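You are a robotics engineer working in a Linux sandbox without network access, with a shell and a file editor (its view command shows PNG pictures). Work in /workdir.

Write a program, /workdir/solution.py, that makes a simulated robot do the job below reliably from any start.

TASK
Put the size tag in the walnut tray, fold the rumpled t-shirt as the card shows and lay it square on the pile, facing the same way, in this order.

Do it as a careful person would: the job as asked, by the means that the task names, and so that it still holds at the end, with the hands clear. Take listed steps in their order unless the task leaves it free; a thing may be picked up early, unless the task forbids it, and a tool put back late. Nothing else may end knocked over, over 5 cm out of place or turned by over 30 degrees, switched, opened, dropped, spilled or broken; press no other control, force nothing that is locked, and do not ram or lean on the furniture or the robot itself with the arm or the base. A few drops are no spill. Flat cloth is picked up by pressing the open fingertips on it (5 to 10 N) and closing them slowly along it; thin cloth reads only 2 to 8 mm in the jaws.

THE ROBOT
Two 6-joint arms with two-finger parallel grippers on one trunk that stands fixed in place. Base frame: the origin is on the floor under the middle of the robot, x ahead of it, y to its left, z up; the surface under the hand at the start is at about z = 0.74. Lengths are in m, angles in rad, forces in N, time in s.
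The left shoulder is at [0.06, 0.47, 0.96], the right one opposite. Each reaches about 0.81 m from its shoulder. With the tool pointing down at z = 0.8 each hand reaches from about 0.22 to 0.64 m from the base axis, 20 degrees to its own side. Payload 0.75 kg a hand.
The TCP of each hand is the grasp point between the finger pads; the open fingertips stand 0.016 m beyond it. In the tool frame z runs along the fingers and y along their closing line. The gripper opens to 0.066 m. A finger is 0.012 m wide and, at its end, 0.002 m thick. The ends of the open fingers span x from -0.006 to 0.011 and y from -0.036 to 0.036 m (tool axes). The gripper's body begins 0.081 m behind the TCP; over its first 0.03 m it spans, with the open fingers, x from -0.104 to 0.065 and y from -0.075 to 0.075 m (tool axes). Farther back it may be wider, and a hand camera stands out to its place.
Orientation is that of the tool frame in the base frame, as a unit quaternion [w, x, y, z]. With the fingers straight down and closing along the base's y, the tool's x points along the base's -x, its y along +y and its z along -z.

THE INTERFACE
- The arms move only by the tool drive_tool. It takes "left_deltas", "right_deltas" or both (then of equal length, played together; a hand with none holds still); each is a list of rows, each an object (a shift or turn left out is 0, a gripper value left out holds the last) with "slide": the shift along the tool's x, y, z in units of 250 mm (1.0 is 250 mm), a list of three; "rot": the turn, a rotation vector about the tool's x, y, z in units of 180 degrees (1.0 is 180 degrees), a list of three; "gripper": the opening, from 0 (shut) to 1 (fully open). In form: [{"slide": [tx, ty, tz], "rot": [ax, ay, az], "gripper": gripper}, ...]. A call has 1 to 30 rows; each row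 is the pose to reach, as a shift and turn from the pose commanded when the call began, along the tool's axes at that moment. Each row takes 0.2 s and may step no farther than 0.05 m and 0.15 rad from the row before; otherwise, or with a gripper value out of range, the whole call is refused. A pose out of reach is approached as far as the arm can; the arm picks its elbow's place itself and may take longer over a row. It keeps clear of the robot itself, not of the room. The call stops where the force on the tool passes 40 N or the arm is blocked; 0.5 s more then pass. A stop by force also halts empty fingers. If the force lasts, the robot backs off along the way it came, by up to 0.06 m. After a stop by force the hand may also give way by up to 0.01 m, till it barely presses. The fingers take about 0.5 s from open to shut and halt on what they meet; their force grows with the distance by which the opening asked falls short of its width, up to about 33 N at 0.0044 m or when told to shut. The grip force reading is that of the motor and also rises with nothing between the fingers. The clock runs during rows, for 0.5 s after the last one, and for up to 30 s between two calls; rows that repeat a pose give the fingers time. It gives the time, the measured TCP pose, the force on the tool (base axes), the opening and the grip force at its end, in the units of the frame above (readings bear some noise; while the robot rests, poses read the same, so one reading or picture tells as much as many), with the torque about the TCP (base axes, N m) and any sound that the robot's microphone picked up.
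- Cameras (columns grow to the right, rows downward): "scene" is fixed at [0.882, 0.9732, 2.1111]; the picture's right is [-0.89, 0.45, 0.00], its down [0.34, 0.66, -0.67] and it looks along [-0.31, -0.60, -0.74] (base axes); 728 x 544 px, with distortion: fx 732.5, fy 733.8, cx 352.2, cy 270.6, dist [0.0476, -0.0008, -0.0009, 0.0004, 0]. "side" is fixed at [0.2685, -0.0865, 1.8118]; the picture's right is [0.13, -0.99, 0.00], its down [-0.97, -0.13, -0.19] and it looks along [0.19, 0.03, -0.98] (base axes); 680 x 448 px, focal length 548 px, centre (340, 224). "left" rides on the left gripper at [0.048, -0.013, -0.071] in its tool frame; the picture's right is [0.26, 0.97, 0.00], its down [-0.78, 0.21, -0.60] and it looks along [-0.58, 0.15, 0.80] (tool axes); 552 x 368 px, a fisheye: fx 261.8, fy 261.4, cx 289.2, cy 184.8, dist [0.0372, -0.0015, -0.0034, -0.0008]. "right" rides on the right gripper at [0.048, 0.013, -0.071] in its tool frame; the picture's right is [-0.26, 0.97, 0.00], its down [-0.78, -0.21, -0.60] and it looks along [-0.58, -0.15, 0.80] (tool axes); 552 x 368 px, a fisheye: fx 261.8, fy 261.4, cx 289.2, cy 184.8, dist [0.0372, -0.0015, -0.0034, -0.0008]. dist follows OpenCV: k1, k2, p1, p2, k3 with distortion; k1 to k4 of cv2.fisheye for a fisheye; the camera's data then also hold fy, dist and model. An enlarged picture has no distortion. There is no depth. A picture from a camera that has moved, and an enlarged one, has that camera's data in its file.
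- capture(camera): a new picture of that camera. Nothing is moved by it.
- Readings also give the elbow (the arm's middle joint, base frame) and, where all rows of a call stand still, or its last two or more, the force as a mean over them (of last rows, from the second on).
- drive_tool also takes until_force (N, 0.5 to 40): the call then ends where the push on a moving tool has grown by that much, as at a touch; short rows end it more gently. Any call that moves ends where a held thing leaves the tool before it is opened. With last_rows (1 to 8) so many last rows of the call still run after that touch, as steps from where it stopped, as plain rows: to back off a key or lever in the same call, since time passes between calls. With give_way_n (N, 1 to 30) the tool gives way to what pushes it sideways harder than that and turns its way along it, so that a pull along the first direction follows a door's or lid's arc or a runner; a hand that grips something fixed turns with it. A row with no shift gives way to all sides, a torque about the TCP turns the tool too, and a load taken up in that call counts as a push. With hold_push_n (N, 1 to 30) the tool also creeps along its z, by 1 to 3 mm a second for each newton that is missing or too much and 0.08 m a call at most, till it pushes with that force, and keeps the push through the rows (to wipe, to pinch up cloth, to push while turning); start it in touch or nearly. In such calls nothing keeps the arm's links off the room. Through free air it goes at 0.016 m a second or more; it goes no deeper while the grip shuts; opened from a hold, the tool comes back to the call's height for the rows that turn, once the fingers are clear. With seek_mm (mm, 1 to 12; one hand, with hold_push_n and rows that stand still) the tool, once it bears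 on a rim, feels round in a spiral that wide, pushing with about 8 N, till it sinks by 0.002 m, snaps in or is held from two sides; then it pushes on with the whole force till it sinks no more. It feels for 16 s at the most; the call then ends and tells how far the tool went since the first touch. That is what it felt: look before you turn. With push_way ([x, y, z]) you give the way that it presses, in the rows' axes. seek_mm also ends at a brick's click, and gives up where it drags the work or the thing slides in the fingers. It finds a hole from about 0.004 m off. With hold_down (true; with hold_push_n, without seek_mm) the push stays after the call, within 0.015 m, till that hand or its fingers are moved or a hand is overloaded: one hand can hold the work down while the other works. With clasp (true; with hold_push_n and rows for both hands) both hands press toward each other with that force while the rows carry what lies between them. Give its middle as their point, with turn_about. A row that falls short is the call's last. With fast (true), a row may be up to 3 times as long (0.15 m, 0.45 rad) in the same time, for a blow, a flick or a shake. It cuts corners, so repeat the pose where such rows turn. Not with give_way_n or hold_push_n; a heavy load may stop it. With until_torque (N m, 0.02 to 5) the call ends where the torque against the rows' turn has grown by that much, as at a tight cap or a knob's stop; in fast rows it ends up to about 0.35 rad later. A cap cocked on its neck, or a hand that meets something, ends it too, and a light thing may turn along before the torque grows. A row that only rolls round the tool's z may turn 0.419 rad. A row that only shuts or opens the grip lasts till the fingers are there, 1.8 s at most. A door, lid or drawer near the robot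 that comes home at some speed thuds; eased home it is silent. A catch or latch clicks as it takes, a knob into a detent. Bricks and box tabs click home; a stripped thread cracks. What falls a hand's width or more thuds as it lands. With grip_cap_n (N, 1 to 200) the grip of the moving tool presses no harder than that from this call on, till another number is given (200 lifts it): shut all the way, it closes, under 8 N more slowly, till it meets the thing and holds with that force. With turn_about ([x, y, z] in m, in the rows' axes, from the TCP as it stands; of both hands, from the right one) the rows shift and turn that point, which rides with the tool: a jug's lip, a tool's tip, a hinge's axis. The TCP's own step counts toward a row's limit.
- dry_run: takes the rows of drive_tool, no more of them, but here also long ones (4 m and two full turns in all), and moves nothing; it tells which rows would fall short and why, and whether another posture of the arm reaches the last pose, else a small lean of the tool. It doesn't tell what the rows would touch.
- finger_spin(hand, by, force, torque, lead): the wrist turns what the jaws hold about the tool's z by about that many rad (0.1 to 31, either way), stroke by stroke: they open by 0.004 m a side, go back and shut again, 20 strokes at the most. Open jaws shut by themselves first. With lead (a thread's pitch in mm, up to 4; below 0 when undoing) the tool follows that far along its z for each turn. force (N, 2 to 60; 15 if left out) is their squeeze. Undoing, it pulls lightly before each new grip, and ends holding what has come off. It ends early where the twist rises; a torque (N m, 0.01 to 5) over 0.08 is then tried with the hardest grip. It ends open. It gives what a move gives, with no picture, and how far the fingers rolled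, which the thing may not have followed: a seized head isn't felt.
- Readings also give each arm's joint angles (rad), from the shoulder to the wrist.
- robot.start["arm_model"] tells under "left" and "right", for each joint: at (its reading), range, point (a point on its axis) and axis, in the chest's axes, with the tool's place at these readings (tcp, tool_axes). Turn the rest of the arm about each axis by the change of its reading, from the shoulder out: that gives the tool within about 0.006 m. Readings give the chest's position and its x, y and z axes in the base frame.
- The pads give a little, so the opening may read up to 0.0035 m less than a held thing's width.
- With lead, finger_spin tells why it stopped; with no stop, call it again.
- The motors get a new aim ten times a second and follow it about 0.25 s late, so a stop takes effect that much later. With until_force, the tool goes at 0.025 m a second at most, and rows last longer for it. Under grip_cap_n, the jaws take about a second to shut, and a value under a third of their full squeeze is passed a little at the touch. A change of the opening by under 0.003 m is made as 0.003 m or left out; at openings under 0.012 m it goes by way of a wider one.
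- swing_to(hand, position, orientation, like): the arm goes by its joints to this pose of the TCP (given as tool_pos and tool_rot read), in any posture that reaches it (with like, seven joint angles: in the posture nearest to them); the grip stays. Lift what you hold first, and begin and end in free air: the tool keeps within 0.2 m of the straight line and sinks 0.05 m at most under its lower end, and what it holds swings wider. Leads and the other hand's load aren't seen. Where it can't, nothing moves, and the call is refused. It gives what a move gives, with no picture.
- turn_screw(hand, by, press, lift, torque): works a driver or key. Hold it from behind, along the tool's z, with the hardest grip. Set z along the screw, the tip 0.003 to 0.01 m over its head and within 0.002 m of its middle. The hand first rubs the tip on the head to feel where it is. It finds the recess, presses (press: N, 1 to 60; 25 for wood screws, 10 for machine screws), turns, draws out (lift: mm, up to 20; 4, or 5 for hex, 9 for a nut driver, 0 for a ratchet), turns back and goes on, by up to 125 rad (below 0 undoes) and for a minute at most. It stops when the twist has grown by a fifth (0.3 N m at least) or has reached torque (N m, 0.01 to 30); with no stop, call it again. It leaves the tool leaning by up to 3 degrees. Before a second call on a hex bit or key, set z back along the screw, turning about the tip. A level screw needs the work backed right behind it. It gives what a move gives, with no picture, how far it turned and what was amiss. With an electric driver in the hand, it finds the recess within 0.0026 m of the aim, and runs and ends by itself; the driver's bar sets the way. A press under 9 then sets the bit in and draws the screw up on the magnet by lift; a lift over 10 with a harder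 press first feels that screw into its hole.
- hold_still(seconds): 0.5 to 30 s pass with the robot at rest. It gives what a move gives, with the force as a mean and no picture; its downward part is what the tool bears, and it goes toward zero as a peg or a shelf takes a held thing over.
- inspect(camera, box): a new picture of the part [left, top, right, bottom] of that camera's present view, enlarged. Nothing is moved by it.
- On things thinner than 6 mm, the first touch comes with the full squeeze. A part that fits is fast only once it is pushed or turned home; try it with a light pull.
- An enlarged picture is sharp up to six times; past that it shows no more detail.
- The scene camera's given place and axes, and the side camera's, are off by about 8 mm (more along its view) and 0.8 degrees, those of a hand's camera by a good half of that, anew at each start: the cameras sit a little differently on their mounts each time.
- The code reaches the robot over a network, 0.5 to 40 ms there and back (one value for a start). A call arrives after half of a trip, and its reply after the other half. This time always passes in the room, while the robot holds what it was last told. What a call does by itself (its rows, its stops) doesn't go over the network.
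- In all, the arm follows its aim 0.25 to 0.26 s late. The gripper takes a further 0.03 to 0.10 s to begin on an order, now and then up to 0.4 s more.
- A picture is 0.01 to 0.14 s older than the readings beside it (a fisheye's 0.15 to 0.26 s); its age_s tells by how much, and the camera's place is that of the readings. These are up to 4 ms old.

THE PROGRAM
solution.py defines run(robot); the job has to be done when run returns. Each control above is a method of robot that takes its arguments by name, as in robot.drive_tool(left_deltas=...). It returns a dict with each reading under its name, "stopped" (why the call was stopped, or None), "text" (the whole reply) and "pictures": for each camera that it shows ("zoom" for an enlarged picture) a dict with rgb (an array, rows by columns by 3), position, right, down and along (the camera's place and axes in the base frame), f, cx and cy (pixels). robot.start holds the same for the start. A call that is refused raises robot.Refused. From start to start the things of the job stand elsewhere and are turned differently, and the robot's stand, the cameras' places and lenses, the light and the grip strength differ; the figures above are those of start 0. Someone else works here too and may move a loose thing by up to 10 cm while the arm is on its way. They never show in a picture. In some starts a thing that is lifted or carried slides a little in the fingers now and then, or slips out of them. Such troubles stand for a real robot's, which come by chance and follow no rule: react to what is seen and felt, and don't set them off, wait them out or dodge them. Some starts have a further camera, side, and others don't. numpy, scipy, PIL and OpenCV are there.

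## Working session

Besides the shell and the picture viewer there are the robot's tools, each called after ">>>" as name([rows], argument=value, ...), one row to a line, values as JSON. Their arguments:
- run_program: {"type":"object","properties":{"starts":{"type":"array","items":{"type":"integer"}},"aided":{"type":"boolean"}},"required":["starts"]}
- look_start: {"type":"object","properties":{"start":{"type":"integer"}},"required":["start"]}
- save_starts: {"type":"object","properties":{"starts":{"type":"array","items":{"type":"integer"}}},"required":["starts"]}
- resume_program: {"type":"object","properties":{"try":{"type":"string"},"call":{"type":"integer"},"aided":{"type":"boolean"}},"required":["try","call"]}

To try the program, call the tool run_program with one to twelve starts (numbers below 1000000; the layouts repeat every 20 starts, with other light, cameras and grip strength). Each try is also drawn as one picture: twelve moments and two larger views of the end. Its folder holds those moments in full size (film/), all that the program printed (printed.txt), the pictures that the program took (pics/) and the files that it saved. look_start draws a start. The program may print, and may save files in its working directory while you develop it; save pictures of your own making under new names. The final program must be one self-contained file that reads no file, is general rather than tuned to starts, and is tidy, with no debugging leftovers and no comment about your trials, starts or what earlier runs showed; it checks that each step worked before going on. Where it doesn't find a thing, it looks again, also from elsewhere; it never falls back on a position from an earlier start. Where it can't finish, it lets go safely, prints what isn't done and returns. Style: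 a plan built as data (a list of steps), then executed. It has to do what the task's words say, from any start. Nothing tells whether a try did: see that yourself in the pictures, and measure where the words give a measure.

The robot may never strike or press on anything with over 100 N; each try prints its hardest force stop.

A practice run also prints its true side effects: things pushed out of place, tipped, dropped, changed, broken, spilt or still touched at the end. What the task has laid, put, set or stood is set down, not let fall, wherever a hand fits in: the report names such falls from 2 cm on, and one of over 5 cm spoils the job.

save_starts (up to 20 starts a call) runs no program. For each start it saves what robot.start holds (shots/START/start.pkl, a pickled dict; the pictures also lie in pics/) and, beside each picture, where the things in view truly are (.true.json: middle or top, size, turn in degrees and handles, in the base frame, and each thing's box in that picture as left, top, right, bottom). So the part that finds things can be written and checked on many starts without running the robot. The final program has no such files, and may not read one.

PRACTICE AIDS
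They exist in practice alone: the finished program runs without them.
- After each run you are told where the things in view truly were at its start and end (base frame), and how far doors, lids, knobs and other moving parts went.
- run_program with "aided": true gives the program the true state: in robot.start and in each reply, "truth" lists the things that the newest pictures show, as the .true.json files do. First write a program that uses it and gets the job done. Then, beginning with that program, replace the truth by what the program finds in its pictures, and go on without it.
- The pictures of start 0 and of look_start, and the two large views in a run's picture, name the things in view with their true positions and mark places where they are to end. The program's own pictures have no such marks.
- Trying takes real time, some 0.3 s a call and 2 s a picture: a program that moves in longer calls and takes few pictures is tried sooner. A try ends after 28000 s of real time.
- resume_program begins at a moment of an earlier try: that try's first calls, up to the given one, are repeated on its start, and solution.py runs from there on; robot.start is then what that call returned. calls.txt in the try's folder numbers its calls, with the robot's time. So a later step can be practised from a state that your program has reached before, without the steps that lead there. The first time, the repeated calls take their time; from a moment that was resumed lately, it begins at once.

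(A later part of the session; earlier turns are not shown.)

```bash
cd /workdir; cat dev/devkit.py
```

```text
import os, builtins, pickle, time, numpy as np
import core as C
from core import *
np.set_printoptions(precision=4,suppress=True,linewidth=220)
_log=None
def log(*a):
    global _log
    if _log is None: _log=open('log.txt','w')
    builtins.print(*a,file=_log); _log.flush()
def startno(): return int(os.getcwd().split('start')[-1].split('_')[0])
def things(tr):
    T={}
    for t in (tr['things'] if isinstance(tr,dict) else tr or []):
        if 'top' in t: continue
        n=t['name']; T['shirt' if n.startswith('rumpled') else ('top' if t['centre'][2]>0.76 else 'bottom') if n.startswith('folded') else n]=t
    return T
class Spy:
    """wraps the robot: keeps the newest truth and logs stops"""
    def __init__(s,r): s.r=r; s.start=r.start; s.Refused=r.Refused; s.T=things(r.start.get('truth'))
    def __getattr__(s,n):
        f=getattr(s.r,n)
        def g(**k):
            o=f(**k); s.T.update(things(o.get('truth')))
            if o.get('stopped'): log('  STOPPED',n,o['clock'],o['stopped'])
            if n=='drive_tool':
                extra=[l for l in o['text'].split('\n') if l and not l.startswith(('left_','right_','chest','clock','left joints','right joints','stopped','stops so far','truth'))]
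                if extra: log('  note',o['clock'],str(extra)[:300])
            return o
        return g
def save(name,obj): pickle.dump(obj,open(name+'.pkl','wb'))
def guarded(f):
    def run(robot):
        import traceback
        T0=time.time()
        try: f(Spy(robot))
        except Exception: log('CRASH',traceback.format_exc()); builtins.print('CRASH')
        log('real',round(time.time()-T0))
    return run
C.TRACE=log
LOOK=[(0.33,0.16,1.09,-1.65,-0.2),(0.45,0.15,1.09,-1.55,0.2)]
def perp(d): return vec(-d[1],d[0])
class X:
    """experiment bench"""
    def __init__(s,r):
        s.r=r; s.b=Body(r); s.n=0; s.y0=0.0
    def survey(s):
        b=s.b; V=[]
        for row in SURVEY:
            b.move({h:[mirrored(h,*row)] for h in HANDS},grip=1,rest=1); V+=[b.view(h) for h in HANDS]
        s.eyes={h:Eye([v for v in V if v.hand==h]) for h in HANDS}
        P=calibrate(V,{h:s.eyes[h].field for h in HANDS}); save('cal',(V,dict(s.r.T),P)); s.V=V
        g=Grid((0.12,0.95),(-0.72,0.6),0.003); ch=Chart(g,V,s.eyes,0.742); s.pile=find_pile(ch); b.room['pile']=(s.pile,0.785)
        s.brink=find_brink(ch); s.edge=s.brink.world(1,0)[0]; s.card=c=find_card(ch); log('edge',s.edge,'t',b.state['clock'],c and (c.middle,c.angle,c.size))
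        if c:
            for h in (0.05,0.12,0.19,0.265): b.room[f'card{h}']=(Box(c.world(0.28*(h-0.05),0),c.angle,(0.2-0.56*(h-0.05),max(c.size[1],0.43))),TABLE+h)
    def cloth(s,V,z=0.744,foot=False):
        g=Grid((0.14,0.82),(s.y0-0.4,s.y0+0.4)); ch=Chart(g,V,s.eyes,z)
        return g,g.blobs(g.opened((ch.footprint if foot else ch.cloth)&(s.pile.distance(g.xy)>0.008),0.002))[0]
    def look(s,name,poses=LOOK,z=0.744):
        b=s.b; V=[]; rows=poses if b.aim('left')[0]+b.aim('right')[0]<0.8 else poses[::-1]
        for row in rows:
            if not b.move({h:[mirrored(h,*row,s.y0)] for h in HANDS},grip=1,rest=1): b.move({h:[mirrored(h,*row,s.y0)] for h in HANDS},grip=1,rest=1)
            if b.unsure: log('realign',{h:b.pose(h)-b.aim(h) for h in HANDS}); b.realign(); log('   after',{h:b.pose(h)-b.aim(h) for h in HANDS})
            V+=[b.view(h) for h in HANDS]
        s.n+=1; t=s.r.T.get('shirt'); save(f'look{s.n}_{name}',(V,dict(s.r.T))); s.V=V
        if t: log('==',name,'t',b.state['clock'],'own',t['own_corners'],'neck',t['neck'],'open',t['lies_open'],'top',t['top_z'])
        s.g,s.m=s.cloth(V,z); s.o=s.g.outline(s.m)
    def marks(s):
        t=s.r.T['shirt']; oc=np.array(t['own_corners'])[:,:2]; n=np.array(t['neck'][:2]); hem=(oc[0]+oc[1])/2
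        return oc,n,Box(hem,heading(n-hem),(1,1))
    def hang(s,end,angle,w,L,z=TABLE,yaw=None,lean=0.3,drag=0.0,endlean=None,first=None):
        """lifts what both hands hold and lays it down; the hands' line is across angle, they travel along d=way(angle)*sign(L)"""
        b=s.b; d=way(angle)*np.sign(L); L=abs(L); n=way(angle+np.pi/2); W={}
        rows=[(0.9*L+drag,L+0.06),(0.9*L+drag,L-0.01),(0.68*L+drag*0.7,0.62*L+0.01),(0.29*L,0.19*L+0.012),(0.146*L,0.035),(0,0.018)]
        mid=np.mean([b.aim(h)[:2] for h in HANDS],0); top=end-rows[0][0]*d; half=(mid+top)/2; half[0]=max(half[0],0.34)
        a0=heading(b.aim('left')[:2]-b.aim('right')[:2])-np.pi/2; a0=angle+wrap(a0-angle); w0=np.linalg.norm(b.aim('left')[:2]-b.aim('right')[:2])/2
        for h in HANDS:
            k=SIGN[h]; p=b.aim(h); yw=p[3]+angle-a0 if yaw is None else angle-k*yaw; ln=-k*n*lean; be=b.arms[h].bearing(end+k*w*n); yw=be+np.clip(yw-be,-1.1,1.1)
            W[h]=[raised(p,0.83)]
            for f,xy,zz in ((0.5,(mid+half)/2,0.74+0.6*L+0.03),(1,half,z+L+0.06)):
                a=a0+f*(angle-a0); W[h].append(pose_at(xy+k*(w0+f*(w-w0))*way(a+np.pi/2),max(zz,0.84),p[3]+f*(yw-p[3]),p[4:]+f*(lean*-k*way(a+np.pi/2)-p[4:])))
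            W[h]+=[pose_at(end-back*d+k*w*n,z+up,yw,ln-(0 if endlean is None else endlean*d*max(0,1-back/(0.6*L)))) for back,up in rows]
        ok=b.move(W); log('hung',ok,[b.opening(h) for h in HANDS],{h:b.pose(h)-W[h][-1] for h in HANDS})
    def tips(s):
        g,m=s.cloth(s.V,foot=True); return [t for t in find_tips(g,m) if t[2]<1.8]
    def pair_of(s,tips): return max(((l,r) for l in tips for r in tips if l[0][1]-r[0][1]>0.08),key=lambda p:p[0][0][1]-p[1][0][1]-1.5*(p[0][0][0]+p[1][0][0]))
    def pass1(s,xh):
        l,r=s.pair_of(s.tips()); pinch(s.b,{h:(t[0]+0.012*way(t[1]),t[1]) for h,t in zip(HANDS,(l,r))},grip=0.55,over=0.88)
        s.hang(vec(xh,s.y0),0,0.155,-0.41,yaw=0.8); let_go(s.b,HANDS)
    def pass1_horn(s):
        tips=s.tips(); oc,n,F=s.marks(); A=min(tips,key=lambda t:np.linalg.norm(t[0]-oc[1])); H=min(tips,key=lambda t:np.linalg.norm(t[0]-n)); log('A,H',A,H)
        pinch(s.b,{h:(t[0]+0.011*way(t[1]),t[1]) for h,t in zip(HANDS,(H,A))},grip=0.45,over=0.9)
        s.hang(vec(0.6,s.y0+0.05),0,0.17,0.36,yaw=0.6); let_go(s.b,HANDS)
    def side_pass(s):
        oc,n,F=s.marks(); pinch(s.b,{'left':(oc[2]+F.axes.T@[-0.008,-0.014],F.angle-1.3),'right':(oc[1]+F.axes.T@[0.012,-0.012],F.angle-0.8)})
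        s.hang(vec(0.6,s.y0+0.04),0,0.155,0.36,yaw=0.6); let_go(s.b,HANDS)
    def shoulders(s,xh,a):
        b=s.b; oc,n,F=s.marks(); F=Box(n,F.angle,(1,1)); L=F.local(s.g.xy[s.m]); sp={}; back=[]
        for h in HANDS:
            top=L[:,0]>-0.12; ac=min(a,(L[top,1]*SIGN[h]).max()-0.02); al=L[np.abs(L[:,1]-SIGN[h]*ac)<0.003,0].max()-0.015
            sp[h]=(F.world(al,SIGN[h]*ac),F.angle-1.9*SIGN[h]); back.append((al,ac))
        al,ac=np.array(back).T; w=(np.hypot(ac,0.6*al).mean()); log('shoulder',al,ac,w); pinch(b,sp)
        s.hang(vec(xh+0.41+al.mean()*0.8,s.y0),0,w,0.41+al.mean()*0.6,yaw=0.9,lean=0.2,drag=0.025); let_go(b,HANDS)
    def hem_pass(s,xh,away,corners=True,f=0.0925):
        b=s.b; oc,n,F=s.marks(); c=oc[[0,1]] if away else oc[[1,0]]; sp={}
        for h,p,q in zip(HANDS,c,c[::-1]):
            near=s.g.xy[s.m&(np.linalg.norm(s.g.xy-p,axis=2)<0.04)]; u=unit(near.mean(0)-p); sp[h]=(p+0.016*u,heading(u))
        pinch(b,sp,grip=0.45); k=1 if away else -1
        s.hang(vec(xh-0.014*k,s.y0),0,0.142,0.41*k,yaw=0.8,drag=0.015)
        if corners:
            W={h:[np.r_[xh-0.018*k,s.y0+SIGN[h]*(0.103+0.039*np.cos(t)),0.76+0.035*np.sin(t),b.aim(h)[3:]] for t in np.linspace(0,np.pi,5)[1:]] for h in HANDS}
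            b.move(W,step=0.025); log('corners',{h:b.pose(h)-W[h][-1] for h in HANDS})
        let_go(b,HANDS,0.4)
    def frame(s):
        oc,n,F=s.marks(); L=F.local(s.o); F=Box(F.world(np.percentile(L[np.abs(L[:,1])<0.06,0],15),0),F.angle,(1,1)); return F
    def arc(s,h,to,height,z=0.764,n=6):
        a=s.b.aim(h); p=s.b.pose(h)[:2]
        return [pose_at(p+(to-p)*(1-np.cos(t))/2,0.757+(z-0.757)*t/np.pi+height*np.sin(t),a[3],a[4:]) for t in np.linspace(0,np.pi,n+1)[1:]]
    def sleeve_spot(s,F,k,where):
        L=F.local(s.o)*[1,k]; up=L[L[:,0]>0.2]
        if where=='tip': return up[np.argmax(up[:,1]+0.3*up[:,0])]+[-0.008,-0.016]
        return vec(where,L[np.abs(L[:,0]-where)<0.004,1].max()-0.014)
    def park(s,h): s.b.move({h:[mirrored(h,0.42,0.26,0.93,-0.8,0.1,s.y0)]})
    def sleeves(s,where,f=0.0925):
        b=s.b; F=s.frame()
        for h in HANDS:
            k=SIGN[F.axes[1,1]>0 and h or HANDS[h=='left']]; p=s.sleeve_spot(F,k,where); log('sleeve',h,p)
            pinch(b,{h:(F.world(p[0],k*p[1]),F.angle-0.3*k)},grip=0.45); y=2*f+0.012-(p[1]-0.015)
            W={h:s.arc(h,F.world(p[0],k*y),0.35*(p[1]-y))}; b.move(W,step=0.035); log('laid',b.pose(h)-W[h][-1],b.opening(h)); let_go(b,[h],0.4); s.park(h)
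    def side(s,F,h,f=0.0925):
        b=s.b; k=SIGN[h]; o=HANDS[h=='left']; L=F.local(s.o)*[1,k]; corner=L[np.argmax(L[:,1]-L[:,0])]
        P={o:corner+[0.02,-0.011],h:s.sleeve_spot(F,k,0.3)}; log('side',h,P)
        pinch(b,{n:(F.world(p[0],k*p[1]),F.angle) for n,p in P.items()},grip=0.42); W={}
        for n,p in P.items():
            y=2*f+0.012-(p[1]-0.014); W[n]=s.arc(n,F.world(p[0],k*y),max(0.035,0.35*(p[1]-y)))
        b.move(W,step=0.035); log('laid',{n:b.pose(n)-W[n][-1] for n in W},[b.opening(n) for n in W]); let_go(b,HANDS,0.4)
    def strip(s):
        oc,n,F=s.marks(); B=Box(s.g.xy[s.m].mean(0),F.angle,(0.4,0.185)).fitted(s.o); return B
    def hem(s,total=0.212,sweep=0.015):
        b=s.b; B=s.strip(); L=B.local(s.o); lo=-B.size[0]/2; hi=L[:,0].max(); log('strip',B.middle,np.degrees(B.angle),B.size,hi-lo)
        k=np.sign(B.axes[1,1]); w=0.068
        for inset in (0.014,0.022,0.03,0.04):
            sp={h:(B.world(lo+inset,k*SIGN[h]*w),B.angle+np.pi/2) for h in HANDS}
            if pinch_poses(b,sp,TABLE,0.45): break
        pinch(b,sp,grip=0.45); end=2*(hi-total)-lo-0.014-(inset+0.015)
        W={h:s.arc(h,B.world(end,k*SIGN[h]*w),0.115,0.772,8) for h in HANDS}
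        b.move(W,step=0.04); log('laid',inset,{n:b.pose(n)-W[n][-1] for n in W},[b.opening(n) for n in W])
        b.set_grip(HANDS,0.3); b.move({h:[shifted(b.aim(h),np.r_[sweep*B.axes[0],0.004])] for h in HANDS}); let_go(b,HANDS,0.3)
    def packet(s):
        oc,n,F=s.marks(); c=s.g.xy[s.m].mean(0); B=Box(c,heading(n-c),(0.21,0.185)).fitted(s.o); log('packet',B.middle,np.degrees(B.angle),B.size,np.ptp(B.local(s.o),axis=0)); return B
    def turn(s,end,angle,sign,swap=False,inset=0.008,grip=0.55):
        b=s.b; B=s.packet(); w=B.size[1]/2-0.02; P=[B.world(-B.size[0]/2+inset,k*w) for k in (1,-1)]
        P.sort(key=lambda p:p[0] if swap else -p[1]); pinch(b,{h:(p,B.angle+np.pi/2) for h,p in zip(HANDS,P)},grip=grip,over=0.87)
        s.hang(np.array(end),angle,w+0.002,0.21*sign,drag=0.025,endlean=0.45,lean=0.4); let_go(b,HANDS,0.4)
    def single(s,mode):
        b=s.b; B=s.packet(); t=s.r.T['top']; c=np.array(t['centre'][:2]); Q=Box(c,np.radians(t['yaw_deg'] if 'yaw_deg' in t else np.degrees(s.pile.angle)-90)+np.pi/2,(0.229,0.189)); Q=Box(c,s.pile.angle,(0.229,0.189)); h='right'; b.room.pop('pile')
        b.move({'left':[mirrored('left',0.4,0.3,1.05,-1.2,0.2)]})
        if mode=='lift':
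            pinch(b,{h:(B.world(-B.size[0]/2+0.008,0),B.angle+np.pi/2)},grip=0.55); a=b.aim(h); yw=a[3]+wrap(Q.angle-B.angle)
            W=[raised(a,0.85),pose_at(B.middle,1.03,a[3])]+[pose_at(Q.world(al,0),0.782+up,yw) for al,up in ((0.1,0.26),(0.1,0.2),(0.05,0.14),(-0.045,0.052),(-0.075,0.035),(-0.105,0.02))]
        else:
            loc=vec(0,-1) if mode=='side' else vec(1,-1); p=loc*(B.size/2-0.012); pinch(b,{h:(B.world(*p),B.angle+(0 if mode=='side' else 0.8))},grip=0.55); a=b.aim(h); yw=a[3]+wrap(Q.angle-B.angle); e=Q.world(*p); u=unit(e-a[:2])
            W=[pose_at(a[:2]+0.03*u,0.82,a[3],a[4:]),pose_at(a[:2]+0.07*u,0.845,a[3],a[4:]),pose_at(e-0.06*u,0.845,yw),pose_at(e,0.802,yw)]
        b.move({h:W},step=0.035); let_go(b,[h],0.4); V=[]
        for d in ((-0.1,0.02,0.0),(0.0,-0.05,1.2)):
            b.move({h:[pose_at(c+d[:2],1.06,d[2])]},grip=1,rest=1); V.append(b.view(h))
        s.n+=1; save(f'pile{s.n}_{mode}',(V,dict(s.r.T)))
    def pile_truth(s,name):
        b=s.b; c=np.array(s.r.T['top']['centre'][:2]); b.move({'right':[pose_at(c+[-0.08,-0.03],1.02,0.3)]},grip=1,rest=1); v=b.view('right'); s.n+=1; save(f'pile{s.n}_{name}',([v],dict(s.r.T)))
        T=s.r.T; log(name,b.state['clock'],{k:(T[k]['centre'],turned(T[k])) for k in ('top','bottom','size tag')}); return Box(T['bottom']['centre'][:2],np.radians(turned(T['bottom']))+np.pi/2,(0.222,0.185))
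    def push(s,B,side,shift,spin=0.0,lean=0.3,z=0.009):
        b=s.b; h='right'; nrm=-vec(*side)@B.axes; depth=np.abs(side)@B.size/2; u=unit(shift); c=B.middle-u*depth/(u@nrm); face=heading(nrm); ln=lean*nrm
        if abs(wrap(face-b.arms[h].bearing(c)))>2.5: face=wrap(face+np.pi); ln=ln*0
        tips=lambda p,zz,f=0: pose_at(p-0.016*ln,TABLE+0.016+zz,face+f*spin,ln)
        b.move({h:[tips(c-0.04*nrm,0.1),tips(c-0.035*nrm,0.03),tips(c-0.03*nrm,z)]},grip=1); err=b.aim(h)[:3]-b.pose(h)[:3]; log(' err',err)
        rot=lambda f: turn(UP*spin*f)[:2,:2]
        W=[shifted(tips(B.middle+f*np.array(shift)+rot(f)@(c-0.006*nrm-B.middle),z,f),err*[0,0,1]) for f in np.linspace(0,1,5)]
        b.move({h:W},step=0.025); log(' pushed to',B.middle+shift,np.degrees(B.angle+spin)-90,b.pose(h)-b.aim(h),b.state['right_force'])
        a=b.aim(h); b.move({h:[shifted(a,-0.025*nrm),raised(shifted(a,-0.03*nrm),0.88)]})
    def press_drag(s,xy,z,shift,depth):
        b=s.b; h='right'; P=pinch_poses(b,{h:(xy,1.57)},z,1); b.move({h:[raised(P[h],0.88)]},grip=1); press_down(b,P,1); a=shifted(b.aim(h),-depth*UP)
        b.nudge({h:a}); log(' force',b.state['right_force']); b.move({h:[shifted(a,shift)]},step=0.02); log(' dragged',shift,b.pose(h)-b.aim(h),b.state['right_force']); b.move({h:[raised(b.aim(h),0.9)]})
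def turned(t): return [v for k,v in t.items() if 'deg' in k or 'turn' in k or 'yaw' in k][0]
```

```bash
cd /workdir; cat dev/parts/20_views.py dev/parts/30_map.py dev/parts/35_find.py; cat dev/mock.py dev/looks.py
```

```text
# ---------------------------------------------------------------- pictures


class View:
    """A picture from a hand's fisheye camera, with the arm's posture at that moment."""

    def __init__(self, hand, arm, picture, pos, rot):
        self.hand, self.arm, self.rgb = hand, arm, picture["rgb"]
        self.focal = vec(picture["f"], picture.get("fy", picture["f"]))
        self.centre = vec(picture["cx"], picture["cy"])
        self.lens = np.r_[np.asarray(picture["dist"], float)[3::-1], 1.0]
        self.joints = arm.inverse(pos, rot)
        self.mount_place = rot.T @ (np.asarray(picture["position"]) - pos)
        self.mount_axes = unit(np.array([picture["right"], picture["down"], picture["along"]])) @ rot

    def rays(self, pixels):
        """Directions in the camera's own axes."""
        spread = (np.reshape(pixels, (-1, 2)) - self.centre) / self.focal
        angle = bent = np.linalg.norm(spread, axis=1)
        for _ in range(8):
            angle = bent / np.polyval(self.lens, angle**2)
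        return np.c_[unit(spread) * np.sin(angle)[:, None], np.cos(angle)]

    def pixels(self, points):
        place, axes = self.arm.camera(self)
        local = (points - place) @ axes.T
        angle = np.minimum(np.arctan2(np.linalg.norm(local[..., :2], axis=-1), local[..., 2]), 1.5)
        return unit(local[..., :2]) * (angle * np.polyval(self.lens, angle**2))[..., None] * self.focal + self.centre


def clear_field(views):
    """The part of a hand camera's picture that is free: bounded by the edges that stay put as the hand moves."""
    slopes = []
    for view in views:
        light = np.log(cv2.GaussianBlur(view.rgb.astype(np.float32), (0, 0), 1.2) + 8)
        slopes.append(np.sqrt(sum((slope**2).sum(2) for slope in np.gradient(light, axis=(0, 1)))))
    labels, _ = ndimage.label(np.percentile(slopes, 30, axis=0) > 0.035)
    outlines = (labels > 0) & (np.bincount(labels.ravel())[labels] > 250)
    room = ndimage.distance_transform_edt(~outlines)
    labels, _ = ndimage.label(room > 14)
    widest = labels == np.argmax(np.bincount(labels.ravel())[1:]) + 1
    return ndimage.distance_transform_edt(~widest) < 11


def matched_rays(views, fields):
    """Pairs of sight lines to the same spot: the two views' numbers and the two rays."""
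    sift, found = cv2.SIFT_create(1200, contrastThreshold=0.015), []
    for view in views:
        grey = (255 * (cv2.cvtColor(view.rgb, cv2.COLOR_RGB2GRAY) / 255.0) ** 0.6).astype(np.uint8)
        spots, looks = sift.detectAndCompute(grey, fields[view.hand].astype(np.uint8))
        found.append((view.rays([s.pt for s in spots]), unit(np.sqrt(looks))) if len(spots) > 2 else None)
    pairs = []
    for a, b in combinations([i for i, f in enumerate(found) if f], 2):
        if np.linalg.norm(views[a].arm.camera(views[a])[0] - views[b].arm.camera(views[b])[0]) < 0.04:
            continue
        gaps = np.sqrt(np.maximum(2 - 2 * found[a][1] @ found[b][1].T, 0))
        best, two = gaps.argmin(1), np.partition(gaps, 1, axis=1)
        good = (two[:, 0] < 0.78 * two[:, 1]) & (gaps.argmin(0)[best] == np.arange(len(best)))
        pairs.append(np.c_[np.tile([a, b], (good.sum(), 1)), found[a][0][good], found[b][0][best[good]]])
    pairs = np.vstack(pairs)
    return pairs[:, 0].astype(int), pairs[:, 1].astype(int), pairs[:, 2:5], pairs[:, 5:]


def calibrate(views, fields):
    """Sets the arms' errors so that matched sight lines meet; gives the spots where they do."""
    a, b, ray_a, ray_b = matched_rays(views, fields)
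    spread = np.repeat([0.02, 0.008, 0.008, 0.05, 0.02, 0.04, 0.008, 0.0035], [1, 1, 1, 1, 1, 1, 3, 3])
    arm = Arm("left")
    usual = arm.inverse(*frame_of(pose_at((0.45, 0.2), TABLE, -0.6)))  # here the readings' height can be trusted

    def lines(x):
        errors = dict(zip(HANDS, x.reshape(2, 12) * spread))
        places, axes = map(np.array, zip(*(v.arm.camera(v, errors[v.hand]) for v in views)))
        return places[a], np.einsum("ni,nij->nj", ray_a, axes[a]), places[b], np.einsum("ni,nij->nj", ray_b, axes[b])

    def miss(x):
        from_a, along_a, from_b, along_b = lines(x)
        base = unit(from_b - from_a)
        across_a, across_b = np.cross(base, along_a), np.cross(base, along_b)
        return (across_a * along_b).sum(1) / np.sqrt((across_a**2 + across_b**2).sum(1) + 1e-4)

    def residuals(x, scale):
        m = miss(x) / scale
        heights = [arm.forward(usual + e[:6])[0][2] - TABLE for e in x.reshape(2, 12) * spread]
        return np.r_[0.5 * np.sign(m) * np.sqrt(np.log1p(m * m)), x, np.divide(heights, 0.0003)]

    x = np.zeros(24)
    for gate, scale in ((0.12, 0.02), (0.04, 0.006), (0.012, 0.002)):
        keep = np.abs(miss(x)) < gate
        a, b, ray_a, ray_b = a[keep], b[keep], ray_a[keep], ray_b[keep]
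        x = least_squares(residuals, x, args=(scale,), max_nfev=15, ftol=1e-4).x
    for view in views:
        view.arm.errors = x.reshape(2, 12)[HANDS.index(view.hand)] * spread
    from_a, along_a, from_b, along_b = lines(x)
    normal = np.cross(along_a, along_b)
    depth = (np.cross(from_b - from_a, along_b) * normal).sum(1) / ((normal**2).sum(1) + 1e-9)
    good = (np.abs(miss(x)) < 0.003) & (np.linalg.norm(normal, axis=1) > 0.2) & (depth > 0.05)
    return (from_a + depth[:, None] * along_a)[good]


# ---------------------------------------------------------------- the table from above


class Eye:
    """What is known of one hand camera: its free field, and the table's colour in its pictures."""

    def __init__(self, views):
        self.field = clear_field(views)
        patch = Grid((0.32, 0.6), (-0.6, 0.6), 0.01)
        samples = []
        for view in views:
            colour, seen = patch.sample(view, self.tints(view), TABLE, self.field)
            colour = colour[seen > 0.6]
            samples.append(colour[colour[:, 2] > np.percentile(colour[:, 2], 40)] if len(colour) else colour)
        self.table = np.median(np.vstack(samples), axis=0)

    @staticmethod
    def tints(view):
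        """Per pixel, as logarithms: green over red, blue over green, and brightness."""
        red, green, blue = np.moveaxis(np.log(cv2.GaussianBlur(view.rgb.astype(np.float32), (0, 0), 0.7) + 8), 2, 0)
        return np.dstack([green - red, blue - green, (red + green + blue) / 3])


class Grid:
    """Square cells over a part of the table; rows run along x, columns along y."""

    def __init__(self, xs, ys, cell=0.002):
        self.cell, self.origin = cell, vec(xs[0], ys[0])
        self.xy = np.dstack(np.meshgrid(np.arange(*xs, cell), np.arange(*ys, cell), indexing="ij"))

    @classmethod
    def around(cls, xy, radius, cell=0.002):
        return cls((xy[0] - radius, xy[0] + radius), (xy[1] - radius, xy[1] + radius), cell)

    def sample(self, view, image, z, field):
        """An image laid on the plane at height z, and how steeply each cell is seen (0: not at all)."""
        points = np.dstack([self.xy, np.full(self.xy.shape[:2], z)])
        u, v = np.moveaxis(view.pixels(points).astype(np.float32), 2, 0)
        inside = cv2.remap(field.astype(np.float32), u, v, cv2.INTER_LINEAR) > 0.99
        return cv2.remap(image, u, v, cv2.INTER_LINEAR), inside * unit(view.arm.camera(view)[0] - points)[..., 2]

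    def read(self, layer, points):
        index = np.moveaxis((np.asarray(points) - self.origin) / self.cell, -1, 0)
        return ndimage.map_coordinates(layer.astype(np.float32), index.reshape(2, -1), order=1, mode="nearest").reshape(index.shape[1:])

    def opened(self, mask, radius):
        size = 2 * int(round(radius / self.cell)) + 1
        disc = cv2.getStructuringElement(cv2.MORPH_ELLIPSE, (size, size))
        return cv2.morphologyEx(mask.astype(np.uint8), cv2.MORPH_OPEN, disc) > 0

    def distance(self, mask):
        """Signed distance to a mask's outline, positive outside."""
        outside, inside = ndimage.distance_transform_edt(~mask), ndimage.distance_transform_edt(mask)
        return np.where(mask, 0.5 - inside, outside - 0.5) * self.cell

    def blobs(self, mask, least=0.0):
        """The mask's connected parts of at least that area, largest first, their holes filled."""
        labels, count = ndimage.label(mask)
        areas = np.bincount(labels.ravel(), minlength=count + 1)[1:] * self.cell**2
        return [ndimage.binary_fill_holes(labels == i + 1) for i in np.argsort(-areas) if areas[i] >= least]

    def outline(self, mask):
        contours, _ = cv2.findContours(mask.astype(np.uint8), cv2.RETR_EXTERNAL, cv2.CHAIN_APPROX_NONE)
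        return max(contours, key=len)[:, 0, ::-1] * self.cell + self.origin

    def area(self, mask):
        return mask.sum() * self.cell**2


class Chart:
    """Several views laid on one plane. Colours are given against the table's."""

    def __init__(self, grid, views, eyes, z):
        self.grid, layers, steep = grid, [], []
        for view in views:
            eye = eyes[view.hand]
            layer, seen = grid.sample(view, eye.tints(view), z, eye.field)
            layers.append(layer - eye.table)
            steep.append(np.where(seen > 0.5, seen, 0))
        layers, steep = np.array(layers), np.array(steep)
        weights = steep**12
        self.seen = steep.max(0) > 0
        self.green, self.blue, self.light = np.moveaxis((layers * weights[..., None]).sum(0) / (weights.sum(0)[..., None] + 1e-12), 2, 0)
        self.least_green = np.where(steep > 0, layers[..., 0], np.inf).min(0)
        self.cloth = self.seen & (self.green > 0.24)
        self.footprint = self.seen & (self.least_green > 0.18)


# ---------------------------------------------------------------- finding things


class Box:
    """A rectangle on the table: its middle, the heading of its length, and its length and width."""

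    def __init__(self, middle, angle, size):
        self.middle, self.angle, self.size = np.asarray(middle, float), float(angle), np.asarray(size, float)

    @classmethod
    def about(cls, points):
        middle, size, degrees = cv2.minAreaRect(np.float32(points))
        angle = np.radians(degrees) + (np.pi / 2 if size[0] < size[1] else 0)
        return cls(middle, wrap(angle, np.pi), sorted(size, reverse=True))

    @property
    def axes(self):
        return np.array([way(self.angle), way(self.angle + np.pi / 2)])

    def local(self, points):
        return (np.asarray(points) - self.middle) @ self.axes.T

    def world(self, along, across):
        return self.middle + np.stack(np.broadcast_arrays(along, across), -1) @ self.axes

    def distance(self, points):
        """Signed distance to the outline, positive outside."""
        beyond = np.abs(self.local(points)) - self.size / 2
        return np.linalg.norm(np.maximum(beyond, 0), axis=-1) + np.minimum(beyond.max(-1), 0)

    def fitted(self, outline, give=0.003):
        """This box drawn onto an outline, heedless of rounded corners and bits that stick out."""
        start = np.r_[self.middle, self.angle, self.size]
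        x = least_squares(lambda x: Box(x[:2], x[2], x[3:]).distance(outline), start, loss="cauchy", f_scale=give).x
        return Box(x[:2], x[2], x[3:])


def commonest(values, width):
    values = np.asarray(values)
    near = np.abs(values[:, None] - values) < width
    return float(np.median(values[near[near.sum(1).argmax()]]))


def find_tray(chart):
    """The dark reddish square."""
    grid = chart.grid
    wood = chart.seen & (chart.green < -0.09) & (chart.light < -0.35)
    for blob in grid.blobs(grid.opened(ndimage.binary_fill_holes(wood), 0.012), 0.006):
        box = Box.about(grid.outline(blob))
        if 0.1 < box.size[1] and box.size[0] < 0.17 and grid.area(blob) > 0.75 * box.size.prod():
            return box.fitted(grid.outline(blob))
    return None


def find_pile(chart):
    """The green rectangle with a light print on it, its heading towards the collar."""
    grid = chart.grid
    found = []
    for blob in grid.blobs(grid.opened(chart.cloth, 0.002), 0.02):
        outline = grid.outline(blob)
        box = Box.about(outline).fitted(outline)
        found.append((grid.area(blob & ~chart.cloth) - 0.1 * np.abs(box.distance(outline)).mean(), box, outline))
    if not found:
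        return None
    _, box, outline = max(found, key=lambda f: f[0])
    along, across = box.local(outline).T
    ends = [(along * end > 0.35 * box.size[0]) & (np.abs(across) < 0.42 * box.size[1]) for end in (1, -1)]
    waviness = [np.std(along[end] - np.polyval(np.polyfit(across[end], along[end], 1), across[end])) for end in ends]
    return box if waviness[0] >= waviness[1] else Box(box.middle, wrap(box.angle + np.pi), box.size)


def find_tag(chart, within):
    """The light wooden oblong with dark lettering, somewhere in a mask."""
    grid = chart.grid
    wood = np.clip((-chart.blue - chart.green) / 0.08, -1, 1) * (chart.green < 0.1) - (chart.green >= 0.1)
    score = np.where(chart.seen, wood, 0).astype(np.float32)
    reach = int(0.07 / grid.cell)
    offsets = np.dstack(np.mgrid[-reach : reach + 1, -reach : reach + 1]) * grid.cell
    best = (-np.inf, None)
    for angle in np.arange(0, np.pi, np.pi / 60):
        distance = Box((0, 0), angle, TAG_SIZE[:2]).distance(offsets)
        inside, ring = distance < 0, (distance > 0.002) & (distance < 0.012)
        match = cv2.filter2D(score, -1, np.float32(inside / inside.sum() - ring / ring.sum()), borderType=cv2.BORDER_REPLICATE)
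        match = np.where(within, match, -np.inf)
        index = np.unravel_index(match.argmax(), match.shape)
        if match[index] > best[0]:
            best = (match[index], Box(grid.xy[index], wrap(angle, np.pi), TAG_SIZE[:2]))
    return best


def find_tips(grid, mask, arm=0.035):
    """The sharp corners of a mask's outline: place, the heading into the cloth, and their angle."""
    outline = ndimage.gaussian_filter1d(grid.outline(mask), 1.0, axis=0, mode="wrap")
    steps = int(arm / grid.cell / 1.1)
    before, after = unit(np.roll(outline, steps, 0) - outline), unit(np.roll(outline, -steps, 0) - outline)
    inward = unit(before + after)
    angle = np.arccos(np.clip((before * after).sum(1), -1, 1))
    angle[grid.read(mask, outline + 0.01 * inward) < 0.5] = np.pi
    sharpest = (angle == ndimage.minimum_filter1d(angle, 2 * steps + 1, mode="wrap")) & (angle < 2.2)
    return [(outline[i], heading(inward[i]), angle[i]) for i in np.nonzero(sharpest)[0]]


def straight_edge(points):
    """The line x = slope * y + offset that most of the points lie on, and those points."""
    x, y = np.transpose(points)
    slopes = np.arange(-0.6, 0.61, 0.02)
    offsets = [commonest(x - slope * y, 0.006) for slope in slopes]
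    near = np.abs(x - np.outer(slopes, y) - np.c_[offsets]) < 0.007
    on = near[near.sum(1).argmax()]
    return np.polyfit(y[on], x[on], 1), points[on]


def find_brink(chart):
    """What lies short of the table's near edge."""
    grid = chart.grid
    top = grid.opened(chart.seen & ((chart.blue < 0.09) | chart.cloth), 0.012)
    columns = np.nonzero((np.abs(grid.xy[0, :, 1]) < 0.45) & top.any(0))[0]
    (slope, offset), _ = straight_edge(grid.xy[top.argmax(0)[columns], columns])
    angle = -np.arctan(slope)
    return Box(vec(offset, 0) - way(angle), angle, (2, 4))


def find_card(chart):
    """The foot of the white card that stands at the back, its heading away from the robot, or None."""
    grid = chart.grid
    paper = chart.seen & (chart.blue > 0.09) & (chart.green < 0.2) & (chart.light > -0.7) & (grid.xy[..., 0] > 0.5)
    for blob in grid.blobs(grid.opened(ndimage.binary_closing(paper, iterations=3), 0.01), 0.008):
        columns = np.nonzero(blob.any(0) & (np.abs(grid.xy[0, :, 1]) < 0.5))[0]
        if len(columns) * grid.cell > 0.2:
            (slope, offset), foot = straight_edge(grid.xy[blob.argmax(0)[columns], columns])
            angle, y = -np.arctan(slope), (foot[:, 1].min() + foot[:, 1].max()) / 2
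            return Box(vec(slope * y + offset, y) + 0.1 * way(angle), angle, (0.2, np.ptp(foot[:, 1]) / np.cos(angle) + 0.01))
    return None


"""kinematic stand-in: replays a run's survey, then shows a drawn flat shirt; checks the row limits"""
import sys,os,pickle,runpy,numpy as np,cv2,types
sys.path.insert(0,'/workdir/dev')
import core as C
from scipy.spatial.transform import Rotation as Rot
class Refused(Exception): pass
class Mock:
    Refused=Refused
    def __init__(s,run,looks=None):
        s.V,s.T=pickle.load(open(f'/workdir/runs/{run}/cal.pkl','rb'))[:2]; s.k=0; s.t=0; s.looks=looks or []
        if 'shirt' not in s.T: s.T['shirt']=s.T['rumpled green t-shirt']
        s.pose={h:C.frame_of(C.mirrored(h,0.3,0.15,1.05,0,0)) for h in C.HANDS}; s.g={h:0.066 for h in C.HANDS}; s.start=s.state(); s.start['pictures']={}
        s.field={h:C.clear_field([v for v in s.V if v.hand==h]) for h in C.HANDS}; s.calls=0
    def state(s):
        d={'clock':round(s.t,1),'stopped':None,'text':''}
        for h in C.HANDS:
            p,R=s.pose[h]; p=p.copy(); p[2]=max(p[2]+0.005,0.757)
            d[h+'_tool_pos']=p; d[h+'_tool_rot']=np.roll(Rot.from_matrix(R).as_quat(),1); d[h+'_opening']=s.g[h]; d[h+'_force']=[0,0,0]; d[h+'_finger_force']=0; d[h+'_joint angles']=[0]*7
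        return d
    def drive_tool(s,**k):
        n=set(); s.calls+=1
        for h in C.HANDS:
            rows=k.get(h+'_deltas')
            if not rows: continue
            n.add(len(rows)); p0,R0=s.pose[h]; p,R=p0,R0
            for r in rows:
                q=p0+R0@np.array(r['slide'])*0.25; Q=R0@C.turn(np.array(r['rot'])*np.pi)
                if np.linalg.norm(q-p)>0.05 or np.linalg.norm(C.rotvec_of(R.T@Q))>0.15: raise Refused(f'step {h} {np.linalg.norm(q-p)} {np.linalg.norm(C.rotvec_of(R.T@Q))}')
                p,R=q,Q
                if 'gripper' in r: s.g[h]=max(0.003,r['gripper']*0.066)
            s.pose[h]=(p,R)
        assert len(n)==1 and max(n)<=30
        s.t+=0.5+0.2*max(n); return s.state()
    def inspect(s,**k): return {}
    def swing_to(s,**k): return s.state()
    def capture(s,camera):
        v=[v for v in s.V if v.hand==camera][min(s.k//2,len(s.V)//2-1)]; s.k+=1; T=dict(s.T); st=s.state(); p,R=st[camera+'_tool_pos'],s.pose[camera][1]; rgb=v.rgb
        if s.k<=len(s.V): p,R=v.arm.forward(v.joints)
        ax=v.mount_axes@R.T; pic=dict(rgb=rgb,position=p+R@v.mount_place,right=ax[0],down=ax[1],along=ax[2],f=v.focal[0],fy=v.focal[1],cx=v.centre[0],cy=v.centre[1],dist=v.lens[3::-1])
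        if s.k>len(s.V):
            w=C.View(camera,v.arm,pic,p,R); rgb=np.zeros_like(rgb); rgb[:]=(180,165,135)
            import inspect; name=[f.frame.f_locals.get('name') for f in inspect.stack(0) if f.function=='look']; name=name[0] if name else 'pass1'; N='N' in open('log.txt').read().split('edge')[1].split('\n')[1]
            half=np.array([(0,0),(0,.155),(.24,.155),(.235,.185),(.32,.235),(.385,.13),(.405,.068),(.42,.054),(.41,0)]); xh=float(os.environ.get('XH',0.26)); F=C.Box((xh,0),0,(1,1)); M=np.array([(0,-.155),(0,.155),(.32,.235),(.32,-.235),(.41,0)])
            F=C.Box((0.655,0),np.pi,(1,1)) if name=='pass1' else C.Box((float(os.environ.get('XC',0.375)),0.235),-np.pi/2,(1,1)); lo,hi=-1,1
            if name in('fold1','fold1c'): lo=-0.0925
            if name=='fold1b': hi=0.0925; F=C.Box((0.46,0.245),-np.pi/2,(1,1))
            if name in('strip','tuck','packet','carried'): lo,hi=-0.0925,0.0925
            if name=='tuck': half[:,0]=np.maximum(half[:,0],0.14)
            if name in('packet','carried'): half[:,0]=np.maximum(half[:,0],0.2); F=C.Box((float(os.environ.get('XC',0.375)),0.355),-np.pi/2,(1,1))
            P=np.r_[half,half[::-1]*[1,-1]]; P[:,1]=np.clip(P[:,1],lo,hi); P=F.world(*P.T); M=np.c_[F.world(*(M*[1,-1]).T),np.full(5,0.74)][[1,0,2,3,4]].tolist(); M[:2]=M[1::-1]
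            M[0],M[1]=(M[0],M[1]) if M[1][1]>M[0][1] else (M[1],M[0])
            P=np.vstack([np.linspace(a,b,12) for a,b in zip(P,np.roll(P,-1,0))]); cv2.fillPoly(rgb,[w.pixels(np.c_[P,np.full(len(P),0.744)]).astype(np.int32)],(55,110,70)); pic['rgb']=rgb
            T['shirt']=dict(T['shirt'],neck=M[4],own_corners=M[:4])
        return {'pictures':{camera:pic},'truth':list(T.values())}
if __name__=='__main__':
    d='/tmp/mock_start'+sys.argv[2]; os.makedirs(d,exist_ok=True); os.chdir(d); m=Mock(sys.argv[1])
    runpy.run_path('/workdir/solution.py')['run'](m); print('calls',m.calls,'t',m.t); print(open('log.txt').read()[-int(sys.argv[3]):])
from t_map import *
import sys
def load_looks(r):
    V,T,X,eyes=survey(r); out=[]
    for f in sorted(glob.glob(f'/workdir/runs/{r}/look*.pkl'),key=lambda f:int(f.split('look')[-1].split('_')[0])):
        W,T=pickle.load(open(f,'rb'))[:2]; out.append((f.split('look')[-1][:-4],W,T))
    return eyes,out
def sheet(runs,cols=5,xs=(0.16,0.72),ys=(-0.29,0.29),cell=0.002,names=None,z=0.744):
    ims=[];lab=[]
    for r in runs:
        eyes,L=load_looks(r); g=C.Grid(xs,ys,cell)
        if names: L=[l for l in L if any(n in l[0] for n in names)]
        for k in range(cols if not names else len(L)):
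            if k<len(L):
                im=flip(rgb_of(g,L[k][1],eyes,z)); im=np.clip(im.astype(float)**0.85*2.6,0,255).astype(np.uint8); ims.append(im); lab.append(r[4:].replace('start','')+' '+L[k][0])
            else: ims.append(np.zeros((4,4,3),np.uint8)); lab.append('')
    montage(ims,cols,'/workdir/v/a.png',lab)
if __name__=='__main__':
    sheet([f'{sys.argv[1]}_start{k}' for k in sys.argv[3:]],int(sys.argv[2]))
```

View /workdir/start0/pics/000_side.png

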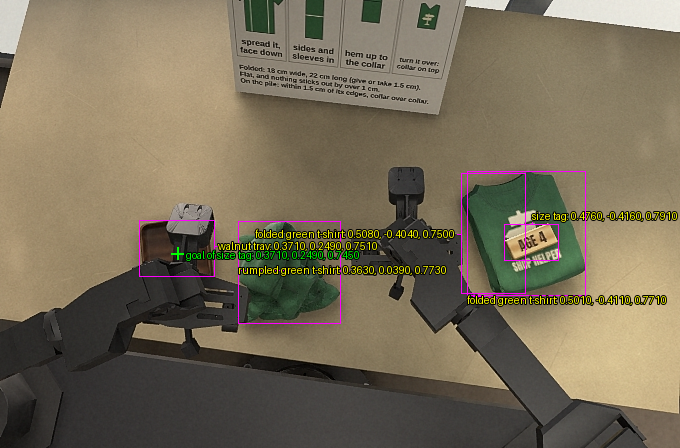

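View /workdir/start0/pics/000_scene.png

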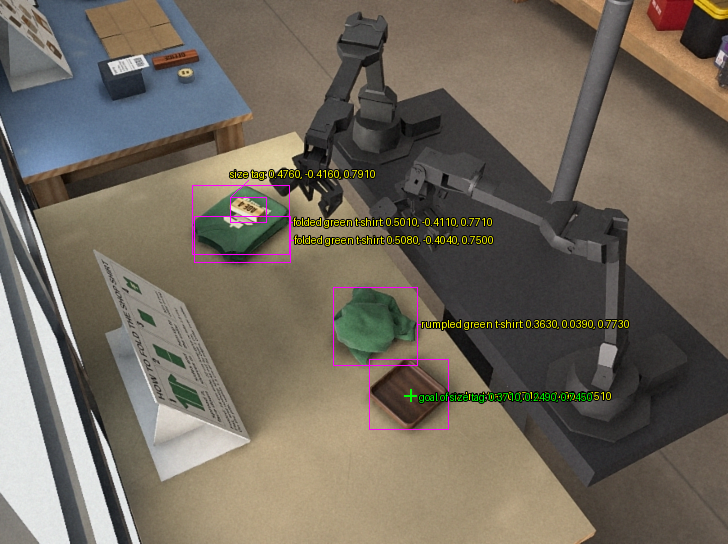

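```bash
cd /workdir/runs; for k in 8 28; do echo == $k; grep -n -B8 -A6 "other arm" 019_start$k/log.txt | cut -c1-420 | head -50; done; grep -l "other arm" */log.txt
```

```text
== 8
34-box [0.3623 0.0547] -92.15116100280353 [0.3643 0.1935] [0.3839 0.2338] neck [ 0.1789 -0.0016]
35-poses {'left': array([ 0.4306,  0.1161,  0.756 , -0.0623,  0.    , -0.    ]), 'right': array([0.2922, 0.1192, 0.757 , 0.287 , 0.422 , 0.1245])}
36-press {'left': (array([ 0.002 , -0.0026,  0.002 ]), 0.004, [-1.2, 0.1, 7.8]), 'right': (array([0.0028, 0.004 , 0.0074]), 0.0094, [-3.8, -11.0, 11.5])}
37-pinch 175.2 {'left': (0.0046, array([ 0.0021, -0.0026,  0.0018])), 'right': (0.0038, array([0.0035, 0.0052, 0.0074]))}
38-swung True [0.0024, 0.0035] {'left': array([-0.0021, -0.0059, -0.0034, -0.0035, -0.0041,  0.0007]), 'right': array([ 0.0044, -0.0018,  0.0053,  0.0047,  0.0086,  0.0493])}
39-== tuck t 190.0 own [[0.484, 0.088, 0.745], [0.265, 0.071, 0.764], [0.402, -0.01, 0.741], [0.388, 0.017, 0.746]] neck [0.342, -0.086, 0.742] open 0.34 top 0.784
40-box [0.3581 0.0313] -96.07509161893223 [0.2377 0.2014] [0.2566 0.2294] neck [ 0.1183 -0.0036]
41-poses {'left': array([ 0.2712, -0.06  ,  0.756 , -1.6915, -0.    , -0.    ]), 'right': array([ 0.4238, -0.0762,  0.756 ,  1.4251,  0.    ,  0.    ])}
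42:  STOPPED drive_tool 194.9 stopped in row 1 (left hand): the arm was blocked (hand on the other arm); the commanded pose is now the measured one
43-pinch 200.4 {'left': (0.0051, array([0.0323, 0.0191, 0.0037])), 'right': (0.0, array([ 0.0171, -0.019 ,  0.0118]))}
44:  STOPPED drive_tool 204.4 stopped in row 4 (right hand): the force on the tool passed its limit at 44 N (the readings are from after the stop) (hand on the other arm); the commanded pose is now the measured one
45-pinch 205.4 {'right': (0.0, array([0.0144, 0.0097, 0.03  ]))}
46-pinch 209.8 {'right': (0.0, array([0.0203, 0.0033, 0.0278]))}
47-roll 0.21276734254773977 0.041044242526673075
48-CRASH Traceback (most recent call last):
49-  File "/workdir/dev/devkit.py", line 35, in run
50-    try: f(Spy(robot))
== 28
22-box [0.36   0.0568] -92.48117138243911 [0.3535 0.1917] [0.3741 0.2309] neck [0.1726 0.0084]
23-poses {'left': array([ 0.4297,  0.1404,  0.756 , -0.0281,  0.    , -0.    ]), 'right': array([0.2904, 0.142 , 0.7567, 0.5024, 0.4908, 0.2697])}
24-press {'left': (array([ 0.0032, -0.0032,  0.0061]), 0.0081, [-1.6, -0.5, 16.5]), 'right': (array([0.0024, 0.0036, 0.0071]), 0.0091, [0.2, 1.4, 7.9])}
25-pinch 126.0 {'left': (0.0032, array([ 0.004 , -0.003 ,  0.0059])), 'right': (0.0043, array([0.0013, 0.0046, 0.0073]))}
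26-swung True [0.003, 0.0039] {'left': array([-0.0025, -0.006 , -0.0021, -0.0004, -0.0107,  0.003 ]), 'right': array([ 0.0051, -0.0009,  0.0027, -0.0018,  0.0105, -0.0054])}
27-== tuck t 139.7 own [[0.445, 0.09, 0.772], [0.283, 0.113, 0.746], [0.336, 0.066, 0.741], [0.358, -0.012, 0.741]] neck [0.361, -0.074, 0.742] open 0.35 top 0.782
28-box [0.3591 0.0437] -91.31638743399319 [0.2404 0.2016] [0.2659 0.2447] neck [0.1176 0.0046]
29-poses {'left': array([ 0.28  , -0.0533,  0.756 , -1.5728, -0.    , -0.    ]), 'right': array([ 0.4336, -0.0568,  0.756 ,  1.5357,  0.    ,  0.    ])}
30:  STOPPED drive_tool 144.1 stopped in row 4 (left hand): the arm was blocked (hand on the other arm); the commanded pose is now the measured one
31-pinch 151.6 {'left': (0.0015, array([0.0332, 0.0172, 0.0035])), 'right': (0.0, array([ 0.0224, -0.0163,  0.0113]))}
32-pinch 156.8 {'right': (0.0, array([-0.0045,  0.026 ,  0.0279]))}
33-  STOPPED drive_tool 158.9 stopped in row 3 (right hand): the force on the tool passed its limit at 40 N (the readings are from after the stop); the commanded pose is now the measured one
34-press {'right': (array([-0.0017,  0.0041,  0.0048]), 0.0068, [3.8, 3.1, 9.2])}
35-pinch 165.9 {'right': (0.0065, array([-0.0021,  0.0043,  0.0053]))}
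36-roll 0.21300750492680298 0.04283006171742834
015_start11/log.txt
015_start13/log.txt
015_start26/log.txt
015_start28/log.txt
015_start31/log.txt
015_start46/log.txt
015_start48/log.txt
015_start51/log.txt
015_start53/log.txt
015_start6/log.txt
015_start8/log.txt
016_start13/log.txt
016_start8/log.txt
017_start28/log.txt
017_start33/log.txt
019_start28/log.txt
019_start8/log.txt
```

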